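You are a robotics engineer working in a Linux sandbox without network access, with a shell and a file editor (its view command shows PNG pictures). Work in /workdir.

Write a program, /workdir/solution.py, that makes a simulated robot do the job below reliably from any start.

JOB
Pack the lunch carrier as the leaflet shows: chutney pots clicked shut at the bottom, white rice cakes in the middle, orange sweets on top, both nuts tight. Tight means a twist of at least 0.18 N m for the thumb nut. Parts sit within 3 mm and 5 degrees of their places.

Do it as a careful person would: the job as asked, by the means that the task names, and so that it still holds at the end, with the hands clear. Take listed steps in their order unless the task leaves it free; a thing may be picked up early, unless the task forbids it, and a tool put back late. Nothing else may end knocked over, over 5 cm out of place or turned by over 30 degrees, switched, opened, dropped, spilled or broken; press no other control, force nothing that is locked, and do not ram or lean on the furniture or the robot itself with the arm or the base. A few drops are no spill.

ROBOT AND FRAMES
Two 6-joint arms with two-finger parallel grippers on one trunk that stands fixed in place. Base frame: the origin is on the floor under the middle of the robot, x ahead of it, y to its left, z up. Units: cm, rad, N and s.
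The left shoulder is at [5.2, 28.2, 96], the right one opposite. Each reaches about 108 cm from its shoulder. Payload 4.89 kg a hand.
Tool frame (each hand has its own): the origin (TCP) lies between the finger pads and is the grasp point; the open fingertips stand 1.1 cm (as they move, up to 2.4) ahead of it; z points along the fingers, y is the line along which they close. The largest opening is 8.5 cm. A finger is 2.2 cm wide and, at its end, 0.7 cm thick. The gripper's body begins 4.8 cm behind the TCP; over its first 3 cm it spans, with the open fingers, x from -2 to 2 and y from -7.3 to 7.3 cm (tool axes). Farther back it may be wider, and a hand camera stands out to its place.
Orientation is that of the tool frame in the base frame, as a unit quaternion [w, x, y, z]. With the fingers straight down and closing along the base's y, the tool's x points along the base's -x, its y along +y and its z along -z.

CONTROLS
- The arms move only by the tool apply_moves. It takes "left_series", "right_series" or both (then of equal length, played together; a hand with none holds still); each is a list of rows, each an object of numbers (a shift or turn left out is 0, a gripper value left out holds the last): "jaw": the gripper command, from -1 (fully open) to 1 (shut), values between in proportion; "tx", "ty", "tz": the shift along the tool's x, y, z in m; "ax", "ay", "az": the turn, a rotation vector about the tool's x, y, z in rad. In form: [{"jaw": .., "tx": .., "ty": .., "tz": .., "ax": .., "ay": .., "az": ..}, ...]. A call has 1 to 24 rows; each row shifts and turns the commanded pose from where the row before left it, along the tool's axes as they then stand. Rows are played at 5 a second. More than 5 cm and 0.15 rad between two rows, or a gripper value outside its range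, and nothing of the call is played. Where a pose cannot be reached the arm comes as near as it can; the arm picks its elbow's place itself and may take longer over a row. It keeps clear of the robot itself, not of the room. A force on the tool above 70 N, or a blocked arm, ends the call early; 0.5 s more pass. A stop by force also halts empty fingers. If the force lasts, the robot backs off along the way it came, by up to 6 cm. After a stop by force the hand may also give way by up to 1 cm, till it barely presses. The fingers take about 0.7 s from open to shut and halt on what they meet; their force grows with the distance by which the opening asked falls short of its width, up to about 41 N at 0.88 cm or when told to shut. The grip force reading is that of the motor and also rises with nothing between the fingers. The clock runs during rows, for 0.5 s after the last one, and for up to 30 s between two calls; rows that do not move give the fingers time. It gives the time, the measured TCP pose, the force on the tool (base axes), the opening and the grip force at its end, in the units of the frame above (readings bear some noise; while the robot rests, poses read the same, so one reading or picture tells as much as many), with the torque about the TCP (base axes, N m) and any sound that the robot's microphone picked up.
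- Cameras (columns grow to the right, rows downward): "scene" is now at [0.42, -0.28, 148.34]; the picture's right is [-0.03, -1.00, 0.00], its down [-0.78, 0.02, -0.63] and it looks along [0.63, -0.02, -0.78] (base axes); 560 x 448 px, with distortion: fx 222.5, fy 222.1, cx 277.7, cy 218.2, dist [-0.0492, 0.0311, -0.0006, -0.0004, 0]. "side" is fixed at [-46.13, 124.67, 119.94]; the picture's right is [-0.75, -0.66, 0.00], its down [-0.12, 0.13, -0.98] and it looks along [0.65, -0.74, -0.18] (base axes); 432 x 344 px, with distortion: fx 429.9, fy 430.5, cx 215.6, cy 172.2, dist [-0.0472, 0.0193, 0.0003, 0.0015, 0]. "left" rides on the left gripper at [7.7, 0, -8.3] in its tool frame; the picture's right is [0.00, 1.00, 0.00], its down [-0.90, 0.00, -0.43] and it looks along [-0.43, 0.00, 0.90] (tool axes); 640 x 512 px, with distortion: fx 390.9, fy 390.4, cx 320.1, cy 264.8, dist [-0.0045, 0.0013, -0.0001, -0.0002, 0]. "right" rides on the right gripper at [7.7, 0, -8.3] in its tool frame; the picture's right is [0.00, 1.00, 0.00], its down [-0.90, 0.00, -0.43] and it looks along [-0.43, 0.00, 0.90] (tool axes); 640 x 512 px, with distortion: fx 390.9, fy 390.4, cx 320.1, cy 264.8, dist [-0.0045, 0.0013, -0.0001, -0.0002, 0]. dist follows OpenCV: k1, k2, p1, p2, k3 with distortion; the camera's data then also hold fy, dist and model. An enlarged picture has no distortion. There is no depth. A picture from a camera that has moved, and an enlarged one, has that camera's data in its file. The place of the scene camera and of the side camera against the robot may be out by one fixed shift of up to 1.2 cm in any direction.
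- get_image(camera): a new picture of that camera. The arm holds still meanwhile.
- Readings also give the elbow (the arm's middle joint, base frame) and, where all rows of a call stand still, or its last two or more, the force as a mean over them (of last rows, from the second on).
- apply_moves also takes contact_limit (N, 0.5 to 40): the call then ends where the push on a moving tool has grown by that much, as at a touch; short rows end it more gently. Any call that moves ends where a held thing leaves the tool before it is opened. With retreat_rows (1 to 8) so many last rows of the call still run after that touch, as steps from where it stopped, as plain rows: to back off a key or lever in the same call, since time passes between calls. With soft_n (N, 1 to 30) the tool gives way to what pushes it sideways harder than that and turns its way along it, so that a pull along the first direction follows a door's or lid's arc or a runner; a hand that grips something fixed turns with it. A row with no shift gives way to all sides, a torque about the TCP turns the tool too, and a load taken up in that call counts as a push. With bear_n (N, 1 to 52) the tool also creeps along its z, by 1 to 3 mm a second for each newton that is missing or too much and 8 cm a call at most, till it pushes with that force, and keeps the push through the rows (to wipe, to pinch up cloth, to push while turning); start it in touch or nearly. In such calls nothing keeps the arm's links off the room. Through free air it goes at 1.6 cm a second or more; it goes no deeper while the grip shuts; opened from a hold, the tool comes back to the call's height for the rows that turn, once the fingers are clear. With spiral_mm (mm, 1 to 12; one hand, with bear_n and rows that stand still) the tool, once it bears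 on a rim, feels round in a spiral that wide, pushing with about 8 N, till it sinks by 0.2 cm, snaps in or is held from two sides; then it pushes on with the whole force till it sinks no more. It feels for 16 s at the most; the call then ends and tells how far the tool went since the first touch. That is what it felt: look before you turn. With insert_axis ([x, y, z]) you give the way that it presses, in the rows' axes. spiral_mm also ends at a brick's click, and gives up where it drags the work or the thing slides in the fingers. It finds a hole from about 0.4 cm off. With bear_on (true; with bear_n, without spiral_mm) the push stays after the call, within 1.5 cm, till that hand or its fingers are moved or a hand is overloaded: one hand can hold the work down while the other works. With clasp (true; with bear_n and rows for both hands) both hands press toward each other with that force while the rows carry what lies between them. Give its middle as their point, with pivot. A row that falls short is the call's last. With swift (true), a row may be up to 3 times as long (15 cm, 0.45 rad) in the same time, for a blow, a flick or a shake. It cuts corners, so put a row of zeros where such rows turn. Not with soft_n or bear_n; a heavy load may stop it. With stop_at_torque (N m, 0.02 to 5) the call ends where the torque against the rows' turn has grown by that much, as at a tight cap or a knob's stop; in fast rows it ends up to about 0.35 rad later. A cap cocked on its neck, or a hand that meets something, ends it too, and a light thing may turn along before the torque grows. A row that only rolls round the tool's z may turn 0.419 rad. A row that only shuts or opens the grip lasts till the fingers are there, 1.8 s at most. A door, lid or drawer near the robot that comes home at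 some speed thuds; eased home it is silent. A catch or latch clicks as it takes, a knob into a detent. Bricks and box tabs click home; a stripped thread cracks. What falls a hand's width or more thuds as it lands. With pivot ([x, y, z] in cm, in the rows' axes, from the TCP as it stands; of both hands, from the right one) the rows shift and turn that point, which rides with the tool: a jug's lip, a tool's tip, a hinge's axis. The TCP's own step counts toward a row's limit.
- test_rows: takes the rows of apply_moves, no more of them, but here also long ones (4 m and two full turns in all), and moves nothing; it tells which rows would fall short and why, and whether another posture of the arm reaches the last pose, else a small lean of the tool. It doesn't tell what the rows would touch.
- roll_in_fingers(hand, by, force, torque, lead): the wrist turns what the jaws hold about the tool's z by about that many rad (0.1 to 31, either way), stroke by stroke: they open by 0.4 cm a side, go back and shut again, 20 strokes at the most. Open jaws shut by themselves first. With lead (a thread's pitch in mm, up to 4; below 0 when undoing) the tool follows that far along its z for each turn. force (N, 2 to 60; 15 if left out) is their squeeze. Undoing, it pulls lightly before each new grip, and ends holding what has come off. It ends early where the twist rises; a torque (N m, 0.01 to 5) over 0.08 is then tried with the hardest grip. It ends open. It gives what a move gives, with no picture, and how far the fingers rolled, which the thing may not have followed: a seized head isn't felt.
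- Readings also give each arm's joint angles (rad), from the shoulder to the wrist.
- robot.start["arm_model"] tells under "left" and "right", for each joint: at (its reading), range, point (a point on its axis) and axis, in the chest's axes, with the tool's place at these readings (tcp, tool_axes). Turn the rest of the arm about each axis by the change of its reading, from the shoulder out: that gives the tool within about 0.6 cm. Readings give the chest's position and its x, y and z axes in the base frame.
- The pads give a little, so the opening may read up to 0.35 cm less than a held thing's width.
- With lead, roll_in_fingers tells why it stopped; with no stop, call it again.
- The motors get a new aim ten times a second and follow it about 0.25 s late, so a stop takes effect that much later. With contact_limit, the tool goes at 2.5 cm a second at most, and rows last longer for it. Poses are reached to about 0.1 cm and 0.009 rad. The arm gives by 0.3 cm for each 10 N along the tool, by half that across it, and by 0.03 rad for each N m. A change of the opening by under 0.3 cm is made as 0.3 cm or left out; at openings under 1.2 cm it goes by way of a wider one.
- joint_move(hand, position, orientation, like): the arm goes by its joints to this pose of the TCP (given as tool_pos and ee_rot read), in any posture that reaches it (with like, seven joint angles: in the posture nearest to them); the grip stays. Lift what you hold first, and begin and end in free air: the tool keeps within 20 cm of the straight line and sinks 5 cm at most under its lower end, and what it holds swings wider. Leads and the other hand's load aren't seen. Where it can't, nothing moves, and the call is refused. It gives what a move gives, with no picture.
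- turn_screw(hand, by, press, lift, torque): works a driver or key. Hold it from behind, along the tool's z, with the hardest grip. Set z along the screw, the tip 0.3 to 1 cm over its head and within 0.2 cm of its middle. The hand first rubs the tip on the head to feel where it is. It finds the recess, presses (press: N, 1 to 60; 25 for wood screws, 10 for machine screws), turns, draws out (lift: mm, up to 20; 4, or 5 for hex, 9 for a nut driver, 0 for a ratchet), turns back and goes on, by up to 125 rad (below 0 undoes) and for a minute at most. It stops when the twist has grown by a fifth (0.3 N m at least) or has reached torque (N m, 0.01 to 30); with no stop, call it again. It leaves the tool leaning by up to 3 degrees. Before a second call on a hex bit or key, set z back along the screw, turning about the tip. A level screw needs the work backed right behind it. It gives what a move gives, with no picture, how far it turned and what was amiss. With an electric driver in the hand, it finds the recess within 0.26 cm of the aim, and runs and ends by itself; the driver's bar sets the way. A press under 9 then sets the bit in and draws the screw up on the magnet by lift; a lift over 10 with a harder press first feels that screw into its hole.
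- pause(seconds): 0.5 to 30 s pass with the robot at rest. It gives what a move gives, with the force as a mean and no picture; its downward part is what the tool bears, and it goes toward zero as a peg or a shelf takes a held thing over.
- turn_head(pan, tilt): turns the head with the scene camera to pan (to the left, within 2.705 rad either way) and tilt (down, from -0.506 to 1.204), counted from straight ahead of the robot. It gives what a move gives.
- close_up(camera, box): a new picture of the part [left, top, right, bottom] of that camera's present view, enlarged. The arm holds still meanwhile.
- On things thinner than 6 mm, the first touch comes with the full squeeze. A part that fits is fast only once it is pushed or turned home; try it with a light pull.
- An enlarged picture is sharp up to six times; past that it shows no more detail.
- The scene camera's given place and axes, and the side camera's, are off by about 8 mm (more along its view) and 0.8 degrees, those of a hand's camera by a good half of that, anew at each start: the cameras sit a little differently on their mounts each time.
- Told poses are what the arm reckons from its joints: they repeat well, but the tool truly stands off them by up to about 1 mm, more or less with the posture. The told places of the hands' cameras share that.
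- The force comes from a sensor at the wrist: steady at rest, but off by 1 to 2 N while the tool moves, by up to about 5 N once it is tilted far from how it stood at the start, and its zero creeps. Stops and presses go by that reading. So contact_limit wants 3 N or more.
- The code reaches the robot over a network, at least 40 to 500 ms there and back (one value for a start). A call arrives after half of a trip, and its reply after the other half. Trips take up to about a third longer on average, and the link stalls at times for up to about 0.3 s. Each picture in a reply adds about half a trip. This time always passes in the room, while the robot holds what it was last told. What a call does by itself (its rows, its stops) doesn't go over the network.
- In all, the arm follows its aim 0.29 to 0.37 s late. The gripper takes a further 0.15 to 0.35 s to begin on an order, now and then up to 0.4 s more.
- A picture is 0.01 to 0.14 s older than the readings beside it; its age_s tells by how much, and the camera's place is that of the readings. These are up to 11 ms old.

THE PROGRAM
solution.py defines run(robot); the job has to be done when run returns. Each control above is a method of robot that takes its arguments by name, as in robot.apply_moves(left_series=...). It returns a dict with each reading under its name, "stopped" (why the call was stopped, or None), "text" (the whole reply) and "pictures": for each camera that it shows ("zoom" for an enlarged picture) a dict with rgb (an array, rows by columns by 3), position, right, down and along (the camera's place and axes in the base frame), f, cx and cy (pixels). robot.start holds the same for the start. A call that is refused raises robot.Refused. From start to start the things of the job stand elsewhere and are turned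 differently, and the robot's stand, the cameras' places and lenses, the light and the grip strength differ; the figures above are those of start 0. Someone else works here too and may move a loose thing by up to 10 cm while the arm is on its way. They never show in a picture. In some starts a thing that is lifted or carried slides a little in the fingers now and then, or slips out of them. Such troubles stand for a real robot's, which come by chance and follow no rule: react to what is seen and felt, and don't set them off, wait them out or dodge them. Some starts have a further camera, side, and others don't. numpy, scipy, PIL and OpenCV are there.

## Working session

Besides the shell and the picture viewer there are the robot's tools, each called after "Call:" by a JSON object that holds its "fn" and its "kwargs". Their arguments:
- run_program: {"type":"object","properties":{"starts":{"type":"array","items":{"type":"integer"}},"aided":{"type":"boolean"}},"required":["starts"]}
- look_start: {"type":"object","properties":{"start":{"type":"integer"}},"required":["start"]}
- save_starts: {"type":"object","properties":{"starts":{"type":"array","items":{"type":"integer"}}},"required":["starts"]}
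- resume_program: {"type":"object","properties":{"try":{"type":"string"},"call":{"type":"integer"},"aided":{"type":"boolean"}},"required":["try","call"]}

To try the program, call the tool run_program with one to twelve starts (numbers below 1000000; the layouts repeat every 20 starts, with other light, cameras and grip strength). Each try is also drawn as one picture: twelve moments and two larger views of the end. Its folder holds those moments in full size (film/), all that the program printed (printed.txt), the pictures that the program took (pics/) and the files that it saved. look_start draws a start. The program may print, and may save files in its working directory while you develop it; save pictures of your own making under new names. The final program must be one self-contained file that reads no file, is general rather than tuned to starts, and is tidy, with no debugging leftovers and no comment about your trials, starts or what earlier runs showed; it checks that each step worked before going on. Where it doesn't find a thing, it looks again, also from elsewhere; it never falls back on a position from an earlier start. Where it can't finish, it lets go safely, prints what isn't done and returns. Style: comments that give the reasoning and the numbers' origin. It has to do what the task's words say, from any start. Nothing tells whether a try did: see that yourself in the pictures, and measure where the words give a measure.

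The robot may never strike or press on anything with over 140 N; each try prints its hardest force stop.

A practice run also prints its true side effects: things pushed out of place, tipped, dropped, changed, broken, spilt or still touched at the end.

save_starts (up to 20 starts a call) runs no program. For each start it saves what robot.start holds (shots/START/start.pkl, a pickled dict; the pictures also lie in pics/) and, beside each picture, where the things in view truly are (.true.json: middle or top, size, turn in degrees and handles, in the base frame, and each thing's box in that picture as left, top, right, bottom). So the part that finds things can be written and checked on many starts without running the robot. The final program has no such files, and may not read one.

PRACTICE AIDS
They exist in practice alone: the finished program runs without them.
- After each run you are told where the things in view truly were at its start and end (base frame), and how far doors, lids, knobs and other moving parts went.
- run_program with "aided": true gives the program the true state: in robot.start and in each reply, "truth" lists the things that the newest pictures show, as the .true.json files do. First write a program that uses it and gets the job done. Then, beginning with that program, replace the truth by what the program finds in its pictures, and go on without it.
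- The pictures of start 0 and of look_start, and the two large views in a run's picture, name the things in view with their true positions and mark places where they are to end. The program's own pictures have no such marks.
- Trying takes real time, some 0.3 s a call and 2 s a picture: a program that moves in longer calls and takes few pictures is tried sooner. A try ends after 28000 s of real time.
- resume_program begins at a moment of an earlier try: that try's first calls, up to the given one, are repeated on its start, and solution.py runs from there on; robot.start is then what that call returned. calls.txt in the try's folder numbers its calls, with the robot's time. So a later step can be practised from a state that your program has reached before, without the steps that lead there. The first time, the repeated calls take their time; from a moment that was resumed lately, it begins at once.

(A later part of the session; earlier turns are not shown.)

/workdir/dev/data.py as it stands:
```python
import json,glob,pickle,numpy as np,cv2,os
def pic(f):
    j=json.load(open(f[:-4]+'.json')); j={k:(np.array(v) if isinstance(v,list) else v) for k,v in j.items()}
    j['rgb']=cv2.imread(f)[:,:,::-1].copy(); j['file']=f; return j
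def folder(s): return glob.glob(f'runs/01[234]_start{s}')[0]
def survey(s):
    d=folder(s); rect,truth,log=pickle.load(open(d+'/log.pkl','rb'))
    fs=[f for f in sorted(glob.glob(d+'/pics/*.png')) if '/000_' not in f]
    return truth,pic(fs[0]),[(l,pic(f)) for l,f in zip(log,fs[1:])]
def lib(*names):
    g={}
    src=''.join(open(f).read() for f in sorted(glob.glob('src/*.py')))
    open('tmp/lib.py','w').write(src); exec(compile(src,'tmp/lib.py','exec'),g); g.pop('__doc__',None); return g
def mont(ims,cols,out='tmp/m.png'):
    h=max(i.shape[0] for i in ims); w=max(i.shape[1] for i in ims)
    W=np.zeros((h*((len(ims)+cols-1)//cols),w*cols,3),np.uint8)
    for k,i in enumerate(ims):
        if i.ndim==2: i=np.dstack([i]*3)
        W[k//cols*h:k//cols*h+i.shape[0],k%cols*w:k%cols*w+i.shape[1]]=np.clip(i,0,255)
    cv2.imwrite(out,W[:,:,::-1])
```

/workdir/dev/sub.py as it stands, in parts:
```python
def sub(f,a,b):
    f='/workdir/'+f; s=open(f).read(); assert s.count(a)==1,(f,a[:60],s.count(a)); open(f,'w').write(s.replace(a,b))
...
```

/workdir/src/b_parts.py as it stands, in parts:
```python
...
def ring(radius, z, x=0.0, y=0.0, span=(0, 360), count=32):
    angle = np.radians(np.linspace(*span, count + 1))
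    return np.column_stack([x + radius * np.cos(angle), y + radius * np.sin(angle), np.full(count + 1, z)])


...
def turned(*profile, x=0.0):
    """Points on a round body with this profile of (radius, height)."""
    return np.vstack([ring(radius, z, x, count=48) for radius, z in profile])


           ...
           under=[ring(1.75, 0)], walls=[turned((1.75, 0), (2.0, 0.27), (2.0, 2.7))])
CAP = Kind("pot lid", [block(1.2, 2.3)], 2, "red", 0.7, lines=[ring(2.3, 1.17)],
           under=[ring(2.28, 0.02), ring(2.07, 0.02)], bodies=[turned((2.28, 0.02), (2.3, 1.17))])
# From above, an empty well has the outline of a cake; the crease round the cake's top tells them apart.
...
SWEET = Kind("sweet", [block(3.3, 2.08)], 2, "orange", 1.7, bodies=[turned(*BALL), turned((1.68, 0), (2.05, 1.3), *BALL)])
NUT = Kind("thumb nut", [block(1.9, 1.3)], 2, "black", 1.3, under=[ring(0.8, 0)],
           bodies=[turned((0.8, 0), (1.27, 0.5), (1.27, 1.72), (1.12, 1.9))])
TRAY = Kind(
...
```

```bash
cd /workdir && cat src/c_vsearch.py; cat dev/log.py; cat dev/build.sh dev/sub.py dev/l.sh dev/m.sh
```

```text
# ---------------------------------------------------------------- finding a fallen part

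def lowest_point(kind, ups):
    """How far up a part's lowest point is from its origin, for upward directions in its frame."""
    look = kind.fallen
    return (ups @ np.vstack(look.lines + look.under + look.bodies)[::3].T).min(-1)


def unexplained_edges(view, known):
    """For eight directions, each pixel's distance from the nearest edge of that direction that
    belongs to none of the known parts."""
    across, down = (cv2.Sobel(view.detail, cv2.CV_32F, *order) for order in ((1, 0), (0, 1)))
    edges = cv2.Canny(np.int16(across), np.int16(down), 14, 28, L2gradient=True)
    for part in known:
        _, pixels, normals = outline(part, view, known)
        stretch = np.clip(np.linalg.norm(pixels - np.roll(pixels, 1, 0), axis=1, keepdims=True), 1, 12) / 2
        for pixel, along in zip(pixels, stretch * normals[:, ::-1] * (1, -1)):
            cv2.line(edges, *np.int32(np.rint([pixel - along, pixel + along])).tolist(), 0, 2)
    direction = np.angle(((across + 1j * down) ** 2).sum(2)) / 2 + np.pi / 2
    return np.array([cv2.distanceTransform(
        np.uint8((edges == 0) | (np.abs(wrap(direction - k * np.pi / 8, np.pi)) > 0.33)), cv2.DIST_L2, 3) for k in range(8)])


class Search:
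    """Looks for a part that may lie any way up, on the table or on the known parts. Poses are drawn
    at random, and the best are varied by less and less."""

    def __init__(self, kind, views, known, table):
        self.kind, self.views, self.known, self.table = kind, views, known, table
        self.random = np.random.default_rng(0)
        self.edges = [unexplained_edges(view, known) for view in views]
        self.colours = [view.likeness(kind.colour) for view in views]
        self.middle = np.array([0, 0, kind.height / 2])
        # The outline from each of many sides, as 64 points that each stand for an equal length.
        k = np.arange(300) + 0.5
        self.sides = np.column_stack([np.sqrt(k * (300 - k)) * np.cos(2.4 * k), np.sqrt(k * (300 - k)) * np.sin(2.4 * k), k - 150]) / 150
        outlines = []
        for side in self.sides:
            points, pieces = edges_towards(Part(kind, None, kind.fallen), self.middle + 32 * side)
            way = np.cumsum(np.linalg.norm(np.cross(pieces, side), axis=1))
            chosen = np.searchsorted(way, way[-1] * (0.618 * np.arange(64) % 1))
            outlines.append((points[chosen] - self.middle, unit(pieces[chosen]), way[-1] / (2 * np.pi * kind.radius)))
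        self.points, self.tangents, self.lengths = map(np.array, zip(*outlines))
        self.bulk = self.random.choice(kind.bulk, 12) - self.middle

    def score(self, turns, middles, slack, count, hiding=False):
        """The length of outline that lies within slack of an edge, less a charge for all of it,
        plus the share of the bulk that has the right colour."""
        total, back = 0, turns.transpose(0, 2, 1)
        for view, edges, colour in zip(self.views, self.edges, self.colours):
            to_eye = view.T[:3, 3] - middles
            side = (np.einsum("mij,mj->mi", back, to_eye) @ self.sides.T).argmax(1)
            points = self.points[side, :count] @ back + middles[:, None]
            pixels = view.project(points)
            ahead = view.project(points + 0.1 * self.tangents[side, :count] @ back) - pixels
            direction = np.rint(np.arctan2(ahead[..., 1], ahead[..., 0]) * 8 / np.pi).astype(int) % 8
            at = view.index(pixels)
            off = edges[(direction, *at)] * np.linalg.norm(to_eye, axis=1, keepdims=True) / view.focal[0]
            shown = unhidden(points.reshape(-1, 3), view, self.known).reshape(off.shape) if hiding else view.free[at]
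            total += self.lengths[side] * (shown * (1 / (1 + (off / slack) ** 4) - 0.35)).mean(1)
            total += 0.3 * (colour * view.free)[view.index(view.project(0.8 * self.bulk @ back + middles[:, None]))].mean(1)
        return total / len(self.views)

    def supported(self, turns, middles):
        """The middles, moved to a height between lying on the table and lying on what is near."""
        top = np.zeros(len(middles))
        for other in self.known:
            for piece in other.kind.blocks if other.kind is not LEAFLET else ():
                near = depth_outside([piece], carry(inv(other.T), middles)[:, :2]) < self.kind.radius
                top[near] = np.maximum(top[near], other.T[2, 3] + piece[6] - self.table.T[2, 3])
        ground = self.table.T[2, 3] + turns[:, 2] @ self.middle - lowest_point(self.kind, turns[:, 2])
        return np.column_stack([middles[:, :2], np.clip(middles[:, 2], ground, ground + top)]), ground, top

    def draw(self, near, spread, count, tipped):
        """Random poses. If not tipped they are upright or upside down; else a quarter lie on the side."""
        tilts = np.where(self.random.random(count) < 0.25, 0.5, self.random.random(count))
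        sides = self.random.uniform(0, 2 * np.pi, count) * (self.random.random(count) < 0.5)
        turns = Rotation.from_euler("ZXZ", np.column_stack(
            [self.random.uniform(0, 2 * np.pi, count), np.pi * (tilts if tipped else np.rint(tilts)), sides])).as_matrix()
        middles = near + self.random.normal(0, spread, (count, 3)) * self.random.choice((0.5, 1, 2), (count, 1))
        middles, ground, top = self.supported(turns, middles)
        middles[:, 2] = ground + top * np.maximum(self.random.uniform(-0.3, 1, count), 0) ** 1.5
        on_table = self.table.beside(middles) < 1.5
        return turns[on_table], middles[on_table]

    def best(self, turns, middles, scores, count):
        """The best poses, but only one of any that are much alike."""
        order = np.argsort(-scores)[:40 * count]
        cells = np.rint(np.hstack([middles[order] / 1.2, 2 * turns[order, :, 2]]))
        order = order[np.sort(np.unique(cells, axis=0, return_index=True)[1])[:count]]
        return turns[order], middles[order], scores[order]

    def candidates(self, near, spread, tipped):
        slack, batches, size = 0.3 + 0.05 * self.kind.radius, [], 4 if tipped else 1
        for _ in range(int(3 + 2 * spread)):
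            turns, middles = self.draw(near, spread, 1800 * size, tipped)
            batches.append(self.best(turns, middles, self.score(turns, middles, slack, 24), 75 * size))
        turns, middles, _ = self.best(*map(np.concatenate, zip(*batches)), 150 * size)
        for slack, count in zip(np.geomspace(slack, 0.14, 7), (100, 60, 40, 25, 15, 8, 4)):
            copies = 2500 * size // len(turns)
            turns, middles = np.repeat(turns, copies, 0), np.repeat(middles, copies, 0)
            change = self.random.normal(0, slack, (len(turns), 6)) * self.random.uniform(0.2, 1.5, (len(turns), 1))
            change[1::4, 5] *= 8        # the eyelets count for little, so their direction is found late
            change[:, 3:5] *= tipped
            change[::copies] = 0
            turns = turns @ Rotation.from_rotvec(1.5 * change[:, 3:] / self.kind.radius).as_matrix()
            middles = self.supported(turns, middles + change[:, :3])[0]
            turns, middles, _ = self.best(turns, middles, self.score(turns, middles, slack, 64), count * size)
        return [pose(middle, Rotation.from_matrix(turn).as_rotvec()) @ pose(-self.middle) for turn, middle in zip(turns, middles)]

    def find(self, near, spread):
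        """The likeliest pose near a point, as (rating, part). Mirror images offer edges that are roughly
        right, so the rating also asks that the pictures bear the edges out to the pixel."""
        found = []
        for T in self.candidates(near, spread, False) + self.candidates(near, spread, True):
            part = Part(self.kind, T, self.kind.fallen)
            adjust([part], self.views, (0.2, 0.2, 0.2, 0.05, 0.05, 0.05 * (self.kind.period > 0)), (3, 2, 1.5), self.known)
            score = self.score(part.T[None, :3, :3], part.middle[None], 0.14, 64, hiding=True)[0]
            found.append((score * agreement(part, self.views, self.known) ** 2, part))
        return max(found, key=first)


# ======== development logging (not part of the final program)
import pickle as _pk, time as _time, traceback as _tb
np.set_printoptions(precision=2, suppress=True, linewidth=200)
_N={'frame':'carrier frame','tin':'lunch tin','handle':'carrier handle','sweet':'sweet ball'}
_S=dict(truth=None,n=0,t=0,fits=[],f=None)
def _log(*a):
    print('%4d %6.1f'%(_S['n'],_S['t']),*a,file=_S['f'],flush=True)
class _Spy:
    def __init__(s,r): s._r=r; s.start=r.start; s.Refused=r.Refused
    def __getattr__(s,name):
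        def call(**k):
            r=getattr(s._r,name)(**k); _S['n']+=1; _S['t']=r.get('time',_S['t'])
            if r.get('pictures'):
                _S['truth']=r.get('truth')
                for c,p in r['pictures'].items(): p['n']='%03d_%s'%(_S['n'],c); p['truth']=r.get('truth')
            h='left' if 'left_series' in k or k.get('hand')=='left' else 'right'
            rows=k.get(h+'_series',[{}])
            if h+'_tool_pos' in r and (r['stopped'] or r.get('heard') or 'jaw' in rows[0] or 'contact_limit' in k or name!='apply_moves' or 'bear_n' in k or 'stop_at_torque' in k):
                _log('    ',name[:5],h[0],{a:b for a,b in k.items() if 'series' not in a and a!='hand'} or '',r[h+'_tool_pos'],'F',r[h+'_ft_force'],'Mz',r[h+'_moment'][2],'w',r[h+'_grip_width'],'g',r[h+'_gripper_force'],r.get('heard') or r.get('fingers rolled') or '',(r['stopped'] or '').split(': ')[-1][:50])
            return r
        return call
_vi=View.__init__
def _vinit(s,picture,*a,**k):
    _vi(s,picture,*a,**k); s.n=picture.get('n'); s.truth=picture.get('truth')
View.__init__=_vinit
def _err(part,truth):
    T=[t for t in truth or [] if t['name']==_N.get(part.kind.name,part.kind.name)]
    if not T: return ''
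    c=carry(part.T,(0,0,part.kind.height/2)); t=min(T,key=lambda t:np.linalg.norm(t['centre']-c))
    return 'err %s tilt %s'%(c-t['centre'],t['tilt'])+(' yaw %.1f'%np.degrees(wrap(heading(part.T)-np.radians(t['yaw']),np.pi)) if part.kind.period else '')
def _record(part,T0,q,freedom,by,views,others):
    _S['fits'].append(dict(kind=part.kind.name,look=([n for n in('standing','held','fallen') if getattr(part.kind,n) is part.look]+['standing'])[0],T0=T0,T=part.T,q=q,freedom=freedom,by=by,views=[(v.n,v.camera.mount,v.camera.table_tint,v.fingers,v.truth,v.rgb.shape[1]/640) for v in views],others=[(o.kind.name,o.T) for o in others if o is not part]))
_loc=locate
def locate(part,views,freedom,others=(),**k):
    T0=part.T; q=_loc(part,views,freedom,others,**k); d=inv(T0)@part.T
    by=[f.name for f in _tb.extract_stack()[:-1] if f.name not in('see','g','<genexpr>')][-1]
    _record(part,T0,q,freedom,by,views,others)
    if len(views)<4: _log('  fit',by,part.kind.name,'q %.2f'%q+(' c %.2f'%colour_share(part,views[0]) if part.kind in(POT,CAP,SWEET) else ''),'moved',d[:3,3],np.degrees(turn_of(d)).round(1),_err(part,views[-1].truth))
    return q
_pt=plan_transfer
def plan_transfer(arms,part,*a,**k):
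    t=_time.time(); r=_pt(arms,part,*a,**k)
    _log('  plan',part.kind.name,part.T[:2,3],'cost %.2f'%r[0],*([r[1].side,'lean %.0f'%np.degrees(np.arcsin(-r[3][2,0])),'yaw %.0f -> %.0f'%tuple(np.degrees(heading(T@r[3]@FINGERS_DOWN)) for T in(r[2],r[4])),r[4][:3,3]] if r[1] else []),'%.1fs'%(_time.time()-t))
    return r
def _wrap(cls,name,after=None,quiet=False):
    f=getattr(cls,name)
    def g(s,*a,**k):
        if not quiet: _log(name.upper(),*[x if isinstance(x,int) else getattr(x,'name',None) or x.kind.name for x in a if isinstance(x,(Kind,Part,int))])
        try: r=f(s,*a,**k)
        except Trouble as e: _log('!! TROUBLE in',name,e); raise
        if after: after(s,r,*a)
        return r
    setattr(cls,name,g)
def _dump(s):
    return dict(table=(s.table.T,s.table.kind.blocks),parts=[(p.kind.name,p.T) for p in s.parts],placed={k:s.parts.index(p) for k,p in s.placed.items()},fastened=set(s.fastened),tight=list(s.to_tighten),last=s.last_seen,cams=[(a.camera.mount,a.camera.table_tint,a.aim) for a in s.arms],busy=s.busy and s.arms.index(s.busy))
def _restore(s,d):
    s.set_table(Part(Kind('table',d['table'][1]),d['table'][0])); K={k.name:k for k in KINDS}
    s.parts=[Part(K[k],T,K[k].fallen if tilt(T)>.02 else None) for k,T in d['parts']]; s.placed={k:s.parts[i] for k,i in d['placed'].items()}; s.busy=None if d['busy'] is None else s.arms[d['busy']]
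    s.fastened,s.to_tighten,s.last_seen=d['fastened'],d['tight'],d['last']
    for a,(m,t,aim) in zip(s.arms,d['cams']): a.camera.mount,a.camera.table_tint,a.aim=m,t,aim
    if d['at']=='survey':
        try: s.survey(*d['args'])
        except Trouble as e: print(e)
_CK={}
def _check(name):
    f=getattr(Packer,name)
    def g(s,*a,**k):
        _CK[_S['n']]=dict(_dump(s),at=name,args=a); _pk.dump(_CK,open('ck.pkl','wb')); return f(s,*a,**k)
    setattr(Packer,name,g)
_check('advance'); _check('survey')
def _resume(run,n):
    Packer.prepare=lambda s,*a:_restore(s,_pk.load(open('/workdir/runs/%s/ck.pkl'%run,'rb'))[n]); _S['n']=n
for _n in('put','set_aside','survey','rescue','prepare','press_shut','turn_nut','empty_hand'):
    _wrap(Packer,_n)
_d=lambda p:'%s%s%s'%(p.kind.name,p.T[:3,3].round(1),'t%d'%np.degrees(tilt(p.T)) if tilt(p.T)>.01 else '')
_wrap(Bench,'calibrate',lambda s,r,a,*_:_log('  mount',a.camera.mount[:3,3],'z',r[1]))
_wrap(Bench,'take_stock',lambda s,r,*a:_log('  found',len(s.parts),*[_d(p) for p in s.parts if p not in list(s.placed.values())[1:]]))
_wrap(Bench,'examine',lambda s,r,*a:_log('  examined',r,_d(s.parts[-1]) if r else ''))
_wrap(Packer,'inspect',lambda s,r,*a:_log('  placed',*sorted(s.placed)),quiet=True)
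_sf=Search.find
def _find(s,near,spread):
    t=_time.time(); r=_sf(s,near,spread); p=r[1]; q=agreement(p,s.views,s.known); truth=[t for v in s.views for t in v.truth or []]
    _record(p,pose(near),q,spread,'search',s.views,s.known)
    _log('  search',_d(p),'near',near,'views',len(s.views),'score %.2f q %.2f'%(r[0],q),_err(p,truth),'%.0fs'%(_time.time()-t)); return r
Search.find=_find
_pr=plan_rescue
def plan_rescue(arms,part,*a):
    t=_time.time(); r=_pr(arms,part,*a)
    _log('  rescue plan',_d(part),'cost %.2f'%r[0],*([r[1].side,'width',r[2].width,'hand %.0f -> %.0f'%tuple(np.degrees(tilt(T@r[3]@FINGERS_DOWN)) for T in(part.T,r[4])),'goal',r[4][:3,3],'t%d'%np.degrees(tilt(r[4]))] if r[1] else []),'%.1fs'%(_time.time()-t))
    return r
def print(*a,**k):
    import builtins
    if 'file' in k: return builtins.print(*a,**k)
    builtins.print(_S['n'],*[x[:400 if a[0]=='END' else 70].replace('Trouble: the ','') for x in a]); _log('!! PRINT',*a)
def _report(truth):
    by=lambda n:[t for t in truth if t['name']==n]
    P=lambda t:level(t['centre'],np.radians(t['yaw']))
    if not by('carrier frame'): return 'no frame'
    F=P(by('carrier frame')[0])@level((0,0,-7.5)); out=[]
    for t in truth:
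        k=[k for k in GRIPS if _N.get(k.name,k.name)==t['name']]
        if not k: continue
        k=k[0]; c=carry(inv(F),t['centre'])-(0,0,k.height/2); seats=[np.zeros(3)]
        for kk,b,o in STEPS.values(): seats.append(seats[b]+o)
        d=min((c-s+(0,0,{NUT:.6,CAP:.1}.get(k,0)) for s,st in zip(seats[1:],STEPS.values()) if st[0] is k),key=np.linalg.norm)
        out.append('%s %.2f%s'%(k.name.split()[-1],np.linalg.norm(d),'/t%d'%t['tilt'] if t['tilt'] else ''))
    return ' '.join(out)
_pa=Packer.pack
def _pack(s):
    r=_pa(s)
    if 'truth' in s.robot.start and len(s.placed)>12:
        T=[]; a=s.arms[1]; c=carry(s.placed[0].T,(0,0,6))
        for yaw,lean in ((-.7,.44),(.3,.44),(1.3,.44),(.3,-.44)):
            v=s.view(a,c,36,yaw,lean)
            for tr in (v.truth,s.robot.get_image(camera='scene')['truth'] if lean<0 else []):
                T=[u for u in T if not any(u['name']==t['name'] and np.linalg.norm(np.subtract(u['centre'],t['centre']))<1.5 for t in tr)]+list(tr)
        print('END',_report(T))
    return r
Packer.pack=_pack
_run=run
def run(robot):
    _S['f']=open('log.txt','w'); t=_time.time()
    try: _run(_Spy(robot))
    except Trouble as e: print('TROUBLE',e)
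    finally:
        _pk.dump(_S['fits'],open('fits.pkl','wb')); _log('real %.0f s'%(_time.time()-t))
#!/bin/bash
cd /workdir; cat src/*.py > solution.py
if [ "$1" != final ]; then cat dev/log.py >> solution.py; [ -n "$1" ] && cat "$1" >> solution.py; fi
python3 -c "import solution"
def sub(f,a,b):
    f='/workdir/'+f; s=open(f).read(); assert s.count(a)==1,(f,a[:60],s.count(a)); open(f,'w').write(s.replace(a,b))
def cut(f,a,z,b):
    f='/workdir/'+f; s=open(f).read(); assert s.count(a)==1,(f,a[:60],s.count(a)); i=s.index(a); j=s.index(z,i+1) if z else len(s); open(f,'w').write(s[:i]+b+s[j:])
#!/bin/bash
/workdir/dev/lg.sh "$@" | grep -v -E " c[45] .*g [0-9.]+ $| plan |IN_PLACE|follow_carrier tin q 0.[89]" | sed 's/fit //; s/check_hold/hold/; s/moved //'
#!/bin/bash
/workdir/dev/l.sh "$@" | grep -v -E " (hold|confirm|placed|found|TAKE_STOCK|examined|EXAMINE|follow_carrier|inspect|PRINT|RESCUE|SURVEY)" | sed -E 's/ near \[[^]]*\]//; s/ [0-9.]+s$//; s/thumb //; s/chutney //' | cut -c1-${W:-130}
```

```bash
cd /workdir && cat dev/fake.py dev/offs.py; ls runs | tail -20; dev/m.sh 031_start3 | tail -70
```

```text
import sys,time; sys.path.insert(0,'dev')
from data import *
G=lib(); globals().update(G)
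np.set_printoptions(precision=1,suppress=True,linewidth=200)
class Fake:
    Refused=ValueError
    def __init__(s,n):
        s.start=pickle.load(open(f'shots/{n}/start.pkl','rb')); s.st=dict(s.start); s.T={}; s.rows=0
    def apply_moves(s,**k):
        h='left' if 'left_series' in k else 'right'; arm=s.P.arms[h=='right']; T=s.T.get(h,arm.pose)
        for r in k[h+'_series']:
            g=lambda *a:np.array([r.get(x,0) for x in a]); s.rows+=1
            assert np.linalg.norm(g('tx','ty','tz'))<=.05 and np.linalg.norm(g('ax','ay','az'))<=.42,r
            T=T@pose(g('tx','ty','tz')*100,g('ax','ay','az'))
            if 'jaw' in r:
                w=(1-r['jaw'])*4.25; gr=GRIPS.get(s.kind); s.st[h+'_grip_width']=gr.width if gr and abs(w-gr.asked)<.01 else w
        s.T[h]=T; s.st[h+'_tool_pos']=T[:3,3]; s.st[h+'_ee_rot']=np.roll(Rotation.from_matrix(T[:3,:3]).as_quat(),1)
        s.st[h+'_gripper_force']=5
        return dict(s.st,stopped=None,text='',heard='snap')
    def roll_in_fingers(s,**k): return dict(s.st,stopped='torque asked' if k['by']==25 else None,text='',**{'fingers rolled':min(k['by'],18 if k['by']!=25 else 6)})
G['locate']=lambda *a,**k:1.; G['agreement']=lambda *a,**k:1.; Arm.look=lambda s:None; G['print']=lambda *a:out.append(str(a[0])) if a[0]!='tight' else 0
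pt=plan_transfer; last={}
def ptl(arms,part,*a,**k):
    r=pt(arms,part,*a,**k); last[part]=r; return r
G['plan_transfer']=ptl
pick=Packer.pick
def pk(s,arm,part,grip,grasp):
    s.robot.kind=part.kind; r=last[part]
    out.append('%s%s %s%.0f %.1f'%('*' if sys._getframe(1).f_code.co_name=='set_aside' else '',part.kind.name.split()[-1][:4],arm.side[0].upper(),np.degrees(np.arcsin(-grasp[2,0]))+0,r[0])); pick(s,arm,part,grip,grasp)
Packer.pick=pk
def screw(s,arm,goal,h): s.lower(arm,goal,h); s.let_go(arm,7)
def rec(s,*a): raise KeyError
Packer.empty_hand=rec; G['colour_share']=lambda *a:1
put=Packer.put
def pu(s,step): s.robot.step=step; put(s,step)
Packer.put=pu
def see(s,part,view,fr):
    f=sys._getframe(1)
    if f.f_code.co_name=='confirm': return f.f_locals['step']<=s.robot.step
    if f.f_code.co_name=='<genexpr>': return s.robot.step<s.next_step
    return True
Bench.see=see
def world(s,n):
    f=f'tmp/table{n}.pkl'
    if not os.path.exists(f):
        import t_det; t=t_det.loadc(n)[2]; pickle.dump((t.T,t.kind.blocks),open(f,'wb'))
    T,b=pickle.load(open(f,'rb')); s.set_table(Part(Kind('table',b),T))
    for arm in s.arms: arm.move(s.rest(arm))
    out.append(str([len([1 for v in s.overview(a,0)]) for a in s.arms]))
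    s.parts=[Part(KINDS[i],T) for i,T in pickle.load(open(f'tmp/parts{n}.pkl','rb'))]; f=s.placed[0]=s.all(FRAME)[0]; f.T = level(f.T[:3, 3], wrap(heading(f.T), np.pi))
Arm.look=lambda s,*a:1
if __name__=='__main__':
  for n in map(int,sys.argv[1:]):
    out=[]; R=Fake(n); R.kind=None; P=R.P=Packer(R); Packer.prepare=lambda s,*a:world(s,n); t=time.time()
    try: P.pack()
    except (Trouble,KeyError) as e: out.append('TROUBLE '+str(e))
    print(n,'|'.join(out),'rows',R.rows,'%.0fs'%(time.time()-t),flush=True)
# true offsets (mm, in the tin's frame) of the contents over time, and the measured ones
import sys; sys.path.insert(0,'dev')
from fit import *
for run in sys.argv[1:]:
    H={}
    for f in pickle.load(open(run+'/fits.pkl','rb')):
        tr=f['views'][-1][4] or []
        for t in tr:
            if t['name'] in('chutney pot','rice cake','sweet ball'):
                for u in tr:
                    if u['name']=='lunch tin' and abs(u['centre'][2]-t['centre'][2]-.4)<.4 and np.hypot(*np.subtract(u['centre'],t['centre'])[:2])<5:
                        T=level(u['centre'],np.radians(u['yaw'])); c=carry(inv(T),t['centre'])[:2]; s=np.sign(c[1]); e=10*(c*s-(0,3)); h=H.setdefault((t['name'].split()[-1],s),[])
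                        if not h or np.linalg.norm(h[-1][1]-e)>1.3: h.append([f['views'][-1][0][:5],e,None])
                        if f['by']=='confirm' and NAME.get(f['kind'],f['kind'])==t['name'] and np.hypot(*(f['T'][:2,3]-t['centre'][:2]))<1 and h[-1][2] is None:
                            Tt=max([T for k,T in f['others'] if k=='tin'],key=lambda T:T[2,3]); c=carry(inv(Tt),f['T'][:3,3])[:2]; h[-1][2]=10*(c*np.sign(c[1])-(0,3))
    F=lambda e:'%.0f,%.0f'%tuple(np.rint(e)+0) if e is not None else ''
    print(run[14:],'; '.join(k[0]+' '+' '.join('%s%s(%s)'%(n[-1] if i==0 else n+':',F(e),F(m)) for i,(n,e,m) in enumerate(h)) for k,h in H.items()))
030_start0
030_start1
030_start10
030_start11
030_start2
030_start3
030_start4
030_start5
030_start6
030_start7
030_start8
030_start9
031_start1
031_start10
031_start11
031_start2
031_start3
031_start4
031_start6
031_start7
190 r c3 [64.69 -6.43 79.46] F [0.5 0.1 1.0] w 4.65 g 17.7 TOUCH
195 PRESS_SHUT pot lid
196 r [67.39 -1.3 99.21] F [0.4 1.4 -0.1] w 0.0 g 32.5 
201 r c25 [64.73 -6.35 80.39] F [0.9 0.3 2.9] w 0.0 g 30.3 snap TOUCH
205 PUT 6
210 reach tin q 0.93 [-0.03 0.03 0] err [0.01 0.03 0.05] yaw -0.2
215 l [34.28 -4.24 78.56] F [-0.2 0.1 1.2] w 0.45 g 36.7 
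220 put frame q 0.83 [0.02 -0.04 0] err [-0.03 0.03 0.05] yaw -0.4
229 l c3 [62.42 -8.71 83.24] F [0.2 -0.2 0.6] w 0.45 g 36.5 TOUCH
234 PUT 7
239 reach rice cake q 0.77 [0.05 0.02 0] err [0.11 0.08 0.05]
244 r [75.59 -28.27 77.28] F [0.6 0.1 1.1] w 4.31 g 2.5 
260 r c3 [68.91 -2.32 81.97] F [0.5 0.5 2.3] w 4.37 g 2.6 
265 PUT 8
268 reach rice cake q 0.78 [0.03 -0.02 0] err [-0.02 0.05 0.05]
273 r [70.19 -34.24 77.22] F [0.7 -0.3 0.5] w 4.68 g 0.7 the held thing left the tool; the commanded pose i
274 r [70.2 -34.22 77.17] F [0.5 0.0 0.6] w 4.37 g 1.6 
289 r c3 [64.7 -6.53 81.81] F [0.6 -0.4 2.0] w 4.37 g 2.1 
294 PUT 9
299 reach tin q 0.94 [-0.04 0.01 0.02] err [0.05 -0.01 0.07] yaw -0.3
304 l [45.0 6.73 78.56] F [0.3 -0.7 -0.3] w 0.45 g 36.5 
309 put frame q 0.80 [-0.02 0 0] err [-0.01 0.02 0.05] yaw -0.3
319 l c3 [62.48 -8.78 87.38] F [1.0 0.3 0.3] w 0.45 g 37.1 TOUCH
324 PUT 10
329 reach sweet q 1.00 c 1.00 [0.04 0.03 0] err [0 0.05 0.1]
334 r [75.21 -38.57 77.39] F [0.9 0.4 0.7] w 4.17 g 2.3 
349 r c3 [68.9 -2.51 86.12] F [0.2 0.3 2.4] w 4.17 g 2.7 
354 PUT 11
354 SET_ASIDE sweet
357 reach sweet q 0.99 c 1.00 [-0.03 -0.01 0] err [-0.04 0.04 0.1]
361 r [83.7 -32.99 77.61] F [0.9 -0.8 -0.9] w 4.17 g 3.0 
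375 r c3 [64.57 -6.72 86.47] F [0.7 -0.1 -0.4] w 4.17 g 2.9 
380 PUT 12
383 reach carrier lid q 1.00 [0.04 0.02 -0.01] err [0.02 0.05 0.05] yaw -0.1
388 r [90.46 -20.02 77.79] F [-0.2 0.1 0.2] w 1.6 g 39.6 
393 put frame q 0.00 [0 0 0] err [-0.05 0.13 0.05] yaw -0.3
403 r c3 [66.85 -4.46 90.56] F [0.5 0.8 0.4] w 1.6 g 39.9 TOUCH
408 PUT 13
413 reach handle q 0.93 [0.06 -0.04 0] [0 0 -0.2] err [0 -0.09 0.1] yaw 0.2
418 l [71.57 7.04 80.05] F [1.0 0.9 0.1] w 1.4 g 39.6 
423 put frame q 0.10 [0 -0.01 0] err [-0.04 0.05 0.05] yaw -0.3
433 l c3 [66.76 -4.41 93.64] F [1.5 0.2 2.5] w 1.4 g 39.8 
438 PUT 14
441 reach nut q 0.77 [0.03 0.01 0] err [-0.02 0.06 0.1]
446 l [54.82 21.77 77.38] F [0.9 0.2 0.0] w 2.55 g 24.1 
452 put frame q 0.50 [0.01 -0.02 0] err [-0.02 0.06 0.05] yaw -0.3
462 l c3 [71.89 -10.0 91.97] F [2.6 -0.7 1.5] w 2.55 g 22.9 
467 TURN_NUT nut 32
470 reach nut q 0.71 [-0.07 -0.02 0] err [-0.06 0.01 0.1]
475 roll_ l {'by': 30 'torque': 0.25 'lead': 1.0} [72.02 -9.89 91.71] F [0.7 -0.1 0.1] w 3.84 g 0.1 17.977 
476 roll_ l {'by': 14.023 'torque': 0.25 'lead': 1.0} [72.05 -10.0 91.42] F [0.7 0.2 -0.1] w 3.84 g 0.0 14.032 
480 PUT 15
484 reach nut q 0.73 [-0.03 0 0] err [0.08 -0.04 0.1]
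489 l [65.94 25.32 77.36] F [1.0 -0.2 -0.3] w 2.55 g 23.1 
495 put frame q 0.59 [-0.1 -0.08 0] err [-0.14 -0.07 0.05] yaw -0.6
504 l c3 [61.77 0.63 91.98] F [0.3 0.5 0.0] w 2.55 g 23.4 TOUCH
509 TURN_NUT nut 32
512 reach nut q 0.62 [-0.1 -0.03 0] err [-0.05 0.06 0.1]
516 roll_ l {'by': 30 'torque': 0.25 'lead': 1.0} [61.7 0.72 91.81] F [1.0 0.0 -0.1] w 3.84 g 0.1 17.977 
517 roll_ l {'by': 14.023 'torque': 0.25 'lead': 1.0} [61.7 0.74 91.68] F [0.6 0.1 -0.1] w 3.81 g 0.0 14.032 
521 TURN_NUT nut 25
524 reach nut q 0.84 [-0.03 0.01 0] err [-0.01 -0.03 0.09]
528 roll_ l {'by': 25 'torque': 0.25 'lead': 1.0} [61.74 0.74 91.44] F [0.3 -0.1 -0.2] w 3.84 g 0.1 6.685 the twist at the wrist r
529 TURN_NUT nut 25
532 reach nut q 0.90 [-0.11 0.05 0] err [0.01 0.08 0.09]
537 roll_ l {'by': 25 'torque': 0.25 'lead': 1.0} [71.96 -9.94 91.39] F [0.9 -0.3 -0.3] w 3.84 g 0.1 5.149 the twist at the wrist 
538 TURN_NUT nut 25
541 reach nut q 0.87 [-0.02 0.03 0] err [-0.01 0.01 0.09]
546 roll_ l {'by': 25 'torque': 0.25 'lead': 1.0} [61.68 0.77 91.34] F [0.7 -0.7 0.1] w 3.84 g 0.0 the twist at the wrist rose to 
558 real 1873 s
```

```bash
cd /workdir && export OMP_NUM_THREADS=1; python3 dev/offs.py runs/031_start3 runs/031_start6 runs/031_start7 runs/031_start1 runs/031_start2 runs/031_start4; ls runs/031_start3; cat runs/031_start3/printed.txt; sed -n 470,480p runs/031_start3/calls.txt | cut -c1-400; cat dev/lg.sh; ls dev
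```

```text
3 pot r0,0(0,0) 157_r:0,2() 167_r:-1,0(); pot r0,0(1,0) 195_r:2,0(); cake r0,0(-1,0) 294_r:-1,0(-1,0) 541_l:-1,-1(); cake r0,-1(0,-1); ball r-1,0(0,-1) 509_l:0,-2() 541_l:0,-3(); ball r0,0(0,0)
6 pot r0,0(0,0) 481_l:-1,0() 520_l:0,0() 533_l:-1,1(); pot r-1,0(0,0) 204_r:0,0() 533_l:0,-2(); cake r-1,0(0,0) 481_l:0,-1() 520_l:-1,0(); cake r0,0(1,0); ball r-1,0(0,0); ball r1,1(0,0)
7 pot r0,0(0,0) 191_r:0,1(); pot r-1,-1(0,-1) 265_r:-1,-2() 319_r:0,0(); cake r1,0(0,1); cake r-1,0(0,-1) 638_l:-1,-1(); ball r1,0(0,0) 638_l:1,-1(); ball r-1,-1(0,0) 638_l:-1,0()
1 pot r0,0(0,0) 241_r:0,2() 742_r:0,1(); pot r1,0(0,-1) 269_r:0,-2() 742_r:5,1(); cake r0,0(-1,0) 742_r:0,-3(); cake r0,0(0,0); ball r0,0(0,0); ball r0,0(1,0) 742_r:-1,-4()
2 pot r0,0(0,-1) 154_l:0,1(); pot r0,0(1,1) 202_r:1,-2(); cake r0,0(0,1); cake r0,0(0,-1); ball r-1,0(-1,0) 614_l:0,0(); ball r0,-2(0,0)
4 pot l0,1(0,1) 157_r:0,3() 229_r:-1,1(); pot r-1,0(0,0); cake r0,0(0,0); cake r1,0(1,0); ball r-1,0(-1,-1); ball r-1,0(0,0)
calls.txt
ck.pkl
film
film.png
fits.pkl
log.txt
pics
printed.txt
solution.py
557 END sweet 0.15 tin 0.14 tin 0.00 tin 0.00 lid 0.10 handle 0.15 pot 0.26 cake 0.10 sweet 0.32 pot 0.29 cake 0.16 lid 0.29 nut 0.10 lid 0.26 nut 0.08
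558 The carrier is packed.
470 889.9 s get_image
471 891.4 s apply_moves
472 892.7 s apply_moves
473 894.0 s apply_moves
474 897.1 s apply_moves
475 963.5 s roll_in_fingers
476 1026.3 s roll_in_fingers
477 1028.2 s apply_moves
478 1031.3 s apply_moves
479 1033.4 s apply_moves
480 1033.7 s get_image
#!/bin/bash
# short view of a log: lg.sh run from to
awk -v a=${2:-0} -v b=${3:-99999} '$1>=a && $1<=b' /workdir/runs/$1/log.txt | grep -v -E "apply [lr]  \[.* g 0\.[0-9] +$" | sed -E "s/\{'contact_limit': ([0-9]+)\}/c\1/; s/the force on the tool changed.*/TOUCH/; s/ +/ /g; s/\[ /[/g; s/ \]/]/g; s/([0-9])\. /\1 /g; s/([0-9])\.\]/\1]/g; s/-0([] ])/0\1/g; s/ \[0 0 0\]//; s/ tilt 0//; s/^ ?([0-9]+) [0-9.]+/\1/; s/,//g; s/ apply//; s/ Mz -?0\.0[0-9]?//" | cut -c1-190
base0.py
bench.py
bias.py
both.sh
build.sh
col.py
cr.py
data.py
fake.py
fit.py
holds.py
l.sh
lg.sh
log.py
m.sh
map.py
meas.py
meas2.py
meas3.py
mont.py
offs.py
rz.py
ss.py
stats.py
sub.py
t_cal.py
t_car.py
t_det.py
t_search.py
t_stock.py
tr.py
variants.py
```

```bash
cd /workdir && cat > /tmp/e.py <<'E'
import sys; sys.path.insert(0,'/workdir/dev')
from sub import *
f='src/b_parts.py'
sub(f,'''lines=[ring(2.3, 1.17)],
           under=[ring(2.28, 0.02), ring(2.07, 0.02)], bodies=[turned((2.28, 0.02), (2.3, 1.17))])''','''lines=[ring(2.3, 1.1)],
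           under=[ring(2.28, 0.02), ring(2.07, 0.02)], bodies=[turned((2.28, 0.02), (2.3, 1.1), (2.2, 1.2))])''')
sub(f,'''"black", 1.3, under=[ring(0.8, 0)],
           bodies=[turned((0.8, 0), (1.27, 0.5), (1.27, 1.72), (1.12, 1.9))])''','''"black", 1.3, lines=[ring(1.1, 1.9, count=96)], under=[ring(0.8, 0, count=70)],
           bodies=[turned((0.8, 0), (1.25, 0.55), (1.25, 1.65), (1.1, 1.9))])''')
E
python3 /tmp/e.py; cat dev/variants.py dev/bias.py dev/holds.py dev/cr.py; dev/l.sh 031_start3 436 470
```

```text
import sys,collections; sys.path.insert(0,'dev')
from fit import *
def variants(kind,looks,runs='runs/031*',every=1):
    D=[]
    for run in sorted(glob.glob(runs)):
        for f in fits(run[5:]):
            if f['kind']==kind.name and len(f['views'])==1 and not f['freedom'][2] and f['q']>.6 and f['by']!='inspect':
                e=terr(Part(kind,f['T']),f['views'][0][4])
                if np.linalg.norm(e[:3])<.4 and e[4]<3 and abs(e[2])<.16: D.append(f)
    R=collections.defaultdict(lambda:collections.defaultdict(list))
    for f in D[::every]:
        _,V,O=setup(f); y=V[0].T[:3,0]; x=np.cross(y,(0,0,-1))
        for name,look in looks:
            p=Part(kind,f['T'],look); q=locate(p,V,flat(kind)/3,O); e=terr(p,V[0].truth); z=0
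            if f['by']=='check_hold': locate(p,V,(.15,.06,.3,0,0,0),O); z=terr(p,V[0].truth)[2]
            R[name][f['by']].append((q,e[:3]@x,z))
    for name in R: print(name,*['| %s q %.2f x %.2f+-%.2f z %.2f'%(k[:5],*np.mean(v,0)[:2],np.std(v,0)[1],np.mean(v,0)[2]) for k,v in R[name].items()],flush=True)
# mean errors in the camera's level frame (x: towards the camera side)
import sys,collections; sys.path.insert(0,'dev')
from fit import *
R=collections.defaultdict(list)
for run in sys.argv[1:]:
    F=fits(run[5:]); held=None
    for f in F:
        if len(f['views'])>1 or f['q']<.6 or (f['by']=='check_hold' and f['freedom'][2]): continue
        j=json.load(open(f['files'][0][:-4]+'.json')); y=np.array(j['right']); x=np.cross(y,(0,0,-1))
        e=terr(Part(KN[f['kind']],f['T']),f['views'][0][4])
        if f['by']=='check_hold': held=(f['n'],f['kind'])
        if np.linalg.norm(e[:3])<.5: R[f['kind'],f['by'][:6]+('+'+held[1] if held and f['n']==held[0]+1 else '')].append((e[:3]@x,e[:3]@y,e[2]))
for k,v in sorted(R.items()): v=np.array(v); print(*k,len(v),v.mean(0),v.std(0)[:2])
# errors of the chosen in-hand fits
import sys,re,collections,numpy as np
np.set_printoptions(precision=2,suppress=True,linewidth=200)
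R=collections.defaultdict(list)
for d in sys.argv[1:]:
    L=[m for l in open(d+'/log.txt') if (m:=re.match(r'\s*(\d+)\s+\S+\s+fit check_hold (.*?) q (\S+)(?: c \S+)? moved \[(.*?)\].*? err \[(.*?)\] tilt (\S+)',l))]
    for a,b in zip(L,L[1:]):
        if a[1]!=b[1]: continue
        slid=float(b[3])-.07>float(a[3]); m=b if slid else a; e=np.array(m[5].split(),float)
        R[m[2]].append((float(m[3]),np.hypot(*e[:2]),e[2]))
        if m[2]!='thumb nut' and (slid or np.linalg.norm(e)>.27): print(d[9:],m[1],m[2],'slid'*slid,a[3],b[3],np.array(m[4].split(),float),'err',e,m[6])
for k,v in R.items(): v=np.array(v); print(k,len(v),'q',np.percentile(v[:,0],(0,10,50)),'xy',np.percentile(v[:,1],(50,90,100)),'z',np.percentile(v[:,2],(0,50,100)))
# crops of fits: cr.py run:n:kind ...
import sys; sys.path.insert(0,'dev')
from fit import *
ims=[]; S=int(os.environ.get('S',320)); cache={}
for a in sys.argv[1:]:
    w=a.split(':')
    if len(w)==3: run=w.pop(0)
    if run not in cache: cache[run]=fits(run)
    rod=w[1][:3]=='rod'
    f=[f for f in cache[run] if f['n']==int(w[0]) and ('frame' if rod else w[1]) in f['kind']][-1]
    p,V,O=setup(f); p.T=f['T0' if os.environ.get('PRE') else 'T']; v=V[-1]
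    c=carry(p.T,(0,0,p.kind.height/2)); half=p.kind.radius*1.25+.7
    if rod: c=carry(p.T,(ROD_X*(1 if w[1][3]=='+' else -1),0,14.3)); half=1.5
    q=v.project(c); k=S/2/(half*v.focal[0]/carry(inv(v.T),c)[2]); M=np.array([[k,0,S/2-k*q[0]],[0,k,S/2-k*q[1]]])
    im=cv2.warpAffine(np.uint8(255*(v.rgb/255)**.8),M,(S,S),flags=cv2.INTER_CUBIC); _,px,n=outline(p,v,O)
    if len(px):
        for x,ok in zip(px,nearest_edges(v,px,n,.9+.04*v.focal[0]/np.linalg.norm(v.T[:3,3]-p.T[:3,3]))[1]):
            x=np.rint(M@[*x,1]).astype(int); cv2.rectangle(im,x.tolist(),(x+1).tolist(),(0,255,0) if ok else (255,0,255),-1)
    cv2.putText(im,'%s %d %s %.2f'%(run[9:],f['n'],f['by'],f['q']),(3,14),0,.45,(255,255,0)); ims.append(im)
mont(ims,min(len(ims),int(os.environ.get('C',4))))
438 confirm handle q 0.96 [0.01 0.03 0] [0 0 -0.2] err [0 -0.03 0.1] yaw -0.5
438 inspect frame q 0.78 [0 0 -0.1] err [-0.04 0.06 0.05] yaw -0.4
438 placed 0 1 2 3 4 5 6 7 8 9 10 11 12 13
438 PUT 14
441 reach thumb nut q 0.77 [0.03 0.01 0] err [-0.02 0.06 0.1]
446 l [54.82 21.77 77.38] F [0.9 0.2 0.0] w 2.55 g 24.1 
448 hold thumb nut q 0.86 [0.04 0.03 0] err [0.07 -0.01 0.09]
448 hold thumb nut q 0.88 [0.26 0.02 -0.29] err [0.29 -0.06 -0.19]
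451 hold thumb nut q 0.85 [0.01 0.02 0] err [0.08 -0.03 0]
451 hold thumb nut q 0.85 [0.13 0.02 -0.15] err [0.16 -0.11 -0.14]
452 follow_carrier handle q 0.91 [0 0.03 0] [0 0 0.1] err [0.03 -0.01 0.1] yaw -0.4
452 put frame q 0.50 [0.01 -0.02 0] err [-0.02 0.06 0.05] yaw -0.3
457 hold thumb nut q 0.85 [-0.05 0.02 0] err [-0.03 -0.04 0.11]
457 hold thumb nut q 0.87 [0.16 0.01 -0.3] err [0.11 -0.2 -0.19]
462 l c3 [71.89 -10.0 91.97] F [2.6 -0.7 1.5] w 2.55 g 22.9 
467 follow_carrier handle q 0.77 [0.01 0 0] [0 0 -0.2] err [0.03 -0.02 0.1] yaw 0.3
467 confirm thumb nut q 0.09 [-0.01 0.05 0] err [-10.17 10.78 0.1]
467 confirm thumb nut q 0.65 [0.04 -0.01 0] err [0 -0.04 0.1]
467 inspect frame q 0.83 [0.09 0.01 0] [0 0 0.3] err [0.06 0.01 0.05] yaw -0.3
467 placed 0 1 2 3 4 5 6 7 8 9 10 11 12 13 14
467 TURN_NUT thumb nut 32
470 reach thumb nut q 0.71 [-0.07 -0.02 0] err [-0.06 0.01 0.1]
```

```bash
cd /workdir && export OMP_NUM_THREADS=1; for s in 1 2 3 4 6 7 10 11; do echo "== $s"; dev/lg.sh 031_start$s | awk '/PUT 12/{f=1} /PUT 13/{f=0} f' | grep -E "follow_carrier|put frame|plan carrier" | head -3; done; cat dev/mont.py dev/fit.py
```

```text
== 1
506 plan carrier lid [95.27 -20.25] cost 1.19 right lean 10 yaw 12 -> 9 [71.89 -3.49 86.81] 0.1s
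518 fit follow_carrier tin q 0.98 moved [0 0.04 -0.06] err [0.08 0.01 -0.04] yaw 0.4
518 fit put frame q 0.68 moved [0.03 -0.01 0] err [0.03 0.01 0.01] yaw 0.2
== 2
392 plan carrier lid [92.37 -8.17] cost 1.34 right lean 10 yaw 33 -> 37 [69.13 6.7 86.79] 0.1s
404 fit follow_carrier tin q 0.90 moved [0.02 0.01 -0.02] [0 0 0.1] err [0.08 0.07 -0.03] yaw -0.0
404 fit put frame q 0.80 moved [0 -0.11 0] err [-0.02 -0.08 -0.01] yaw 0.3
== 3
380 plan carrier lid [90.37 -20.03] cost 0.48 right lean 0 yaw 37 -> 44 [66.78 -4.49 86.85] 0.0s
393 fit follow_carrier tin q 0.79 moved [-0.03 -0.01 -0.01] err [-0.03 0.1 0.04] yaw -0.2
393 fit put frame q 0.00 moved [0 0 0] err [-0.05 0.13 0.05] yaw -0.3
== 4
458 plan carrier lid [90.45 -14.55] cost 0.75 right lean 0 yaw 47 -> 45 [65.05 2.85 86.81] 0.1s
470 fit follow_carrier tin q 0.80 moved [-0.03 0.02 0] err [0.01 0.07 0] yaw 0.3
470 fit put frame q 0.00 moved [0 0 0] err [-0.06 0.08 0.01] yaw -0.0
== 6
396 plan carrier lid [89.56 -19.54] cost 0.48 right lean 0 yaw 38 -> 40 [63.86 -4.03 86.77] 0.0s
409 fit follow_carrier tin q 0.94 moved [-0.01 0 -0.01] err [0.06 -0.01 -0.03] yaw -0.1
409 fit put frame q 0.00 moved [0 0 0] err [0.05 -0.02 -0.03] yaw 0.0
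== 7
509 plan carrier lid [96.97 -20.42] cost 1.51 right lean 10 yaw 14 -> 15 [71.1 -3.8 86.79] 0.2s
522 fit follow_carrier tin q 0.88 moved [0.03 0.1 -0.07] [0 0 -0.1] err [0.12 0.07 -0.08] yaw -0.1
522 fit put frame q 0.79 moved [0.03 -0.06 0] err [0.07 -0.01 -0.01] yaw 0.3
== 10
448 plan carrier lid [95.05 -12.37] cost 1.57 right lean 10 yaw 24 -> 20 [71.03 3.56 86.77] 0.2s
461 fit follow_carrier tin q 0.98 moved [0.04 -0.01 0] err [0.02 0.07 -0.03] yaw 0.3
461 fit put frame q 0.65 moved [0 -0.01 0] err [0.03 0.02 -0.03] yaw 0.5
== 11
403 plan carrier lid [106.21 -10.92] cost inf 0.1s
403 plan carrier lid [106.21 -10.92] cost 3.79 right lean 40 yaw 19 -> 15 [52.38 0.62 74] 0.6s
422 plan carrier lid [52.38 0.62] cost 0.47 right lean 0 yaw 45 -> 41 [76.33 0.7 86.8] 0.0s
import sys
from PIL import Image, ImageDraw
# usage: mont.py out cols scale rot files...
out,cols,scale,rot=sys.argv[1],int(sys.argv[2]),float(sys.argv[3]),int(sys.argv[4])
fs=sys.argv[5:]
ims=[Image.open(f).convert('RGB').rotate(rot) for f in fs]
w=int(max(i.width for i in ims)*scale);h=int(max(i.height for i in ims)*scale)
rows=(len(ims)+cols-1)//cols
W=Image.new('RGB',(cols*w,rows*h))
for k,(f,i) in enumerate(zip(fs,ims)):
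    i=i.resize((int(i.width*scale),int(i.height*scale)),Image.LANCZOS)
    ImageDraw.Draw(i).text((3,3),'/'.join(f.split('/')[-3::2]),fill=(255,255,0))
    W.paste(i,((k%cols)*w,(k//cols)*h))
W.save(out)
import sys,time; sys.path.insert(0,'dev')
from t_cal import *
KN={k.name:k for k in KINDS}
def fits(run):
    d='runs/'+run; F=pickle.load(open(d+'/fits.pkl','rb'))
    calls=[int(l.split()[0]) for l in open(d+'/calls.txt') if 'get_image' in l or 'close_up' in l]
    fs=[f for f in sorted(glob.glob(d+'/pics/*.png'),key=lambda f:int(os.path.basename(f).split('_')[0])) if '/000_' not in f]
    m=dict(zip(calls[::-1],fs[::-1]))
    for f in F: f['files']=[m.get(int(v[0].split('_')[0])) for v in f['views']]; f['n']=int(f['views'][-1][0].split('_')[0]); f['run']=run
    return F
def setup(f,scale=None):
    V=[]
    for (n,mount,tint,fing,truth,*sc),file in zip(f['views'],f['files']):
        c=Camera(); c.mount,c.table_tint=mount,tint; v=View(pic(file),c,fing,*([scale] if scale else sc)); v.truth=truth; V.append(v)
    return Part(KN[f['kind']],f['T0'],getattr(KN[f['kind']],f.get('look','standing'))),V,[Part(KN[k],T) for k,T in f['others'] if k in KN]
def terr(part,truth):
    T=[t for t in truth or [] if t['name']==NAME.get(part.kind.name,part.kind.name)]
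    if not T: return np.full(5,np.nan)
    c=carry(part.T,(0,0,part.kind.height/2)); t=min(T,key=lambda t:np.linalg.norm(t['centre']-c))
    return np.r_[c-t['centre'],np.degrees(wrap(heading(part.T)-np.radians(t['yaw']),np.pi)) if part.kind.period else 0,t['tilt']]
if __name__=='__main__':
    ims=[]; k=float(os.environ.get('K',1))
    for f in fits(sys.argv[1]):
        if str(f['n']) in sys.argv[2:] and len(f['views'])<4:
            p,V,O=setup(f); q=Part(p.kind,f['T'])
            for x in ((p,q) if not os.environ.get('AFTER') else (q,)):
                im=draw(V[-1],[x],k,O); cv2.putText(im,'%d %s %s %.2f'%(f['n'],f['by'],f['kind'],agreement(x,V,O)),(5,20),0,.6,(255,255,0),2); ims.append(im)
    mont(ims,int(os.environ.get('C',2)))
```

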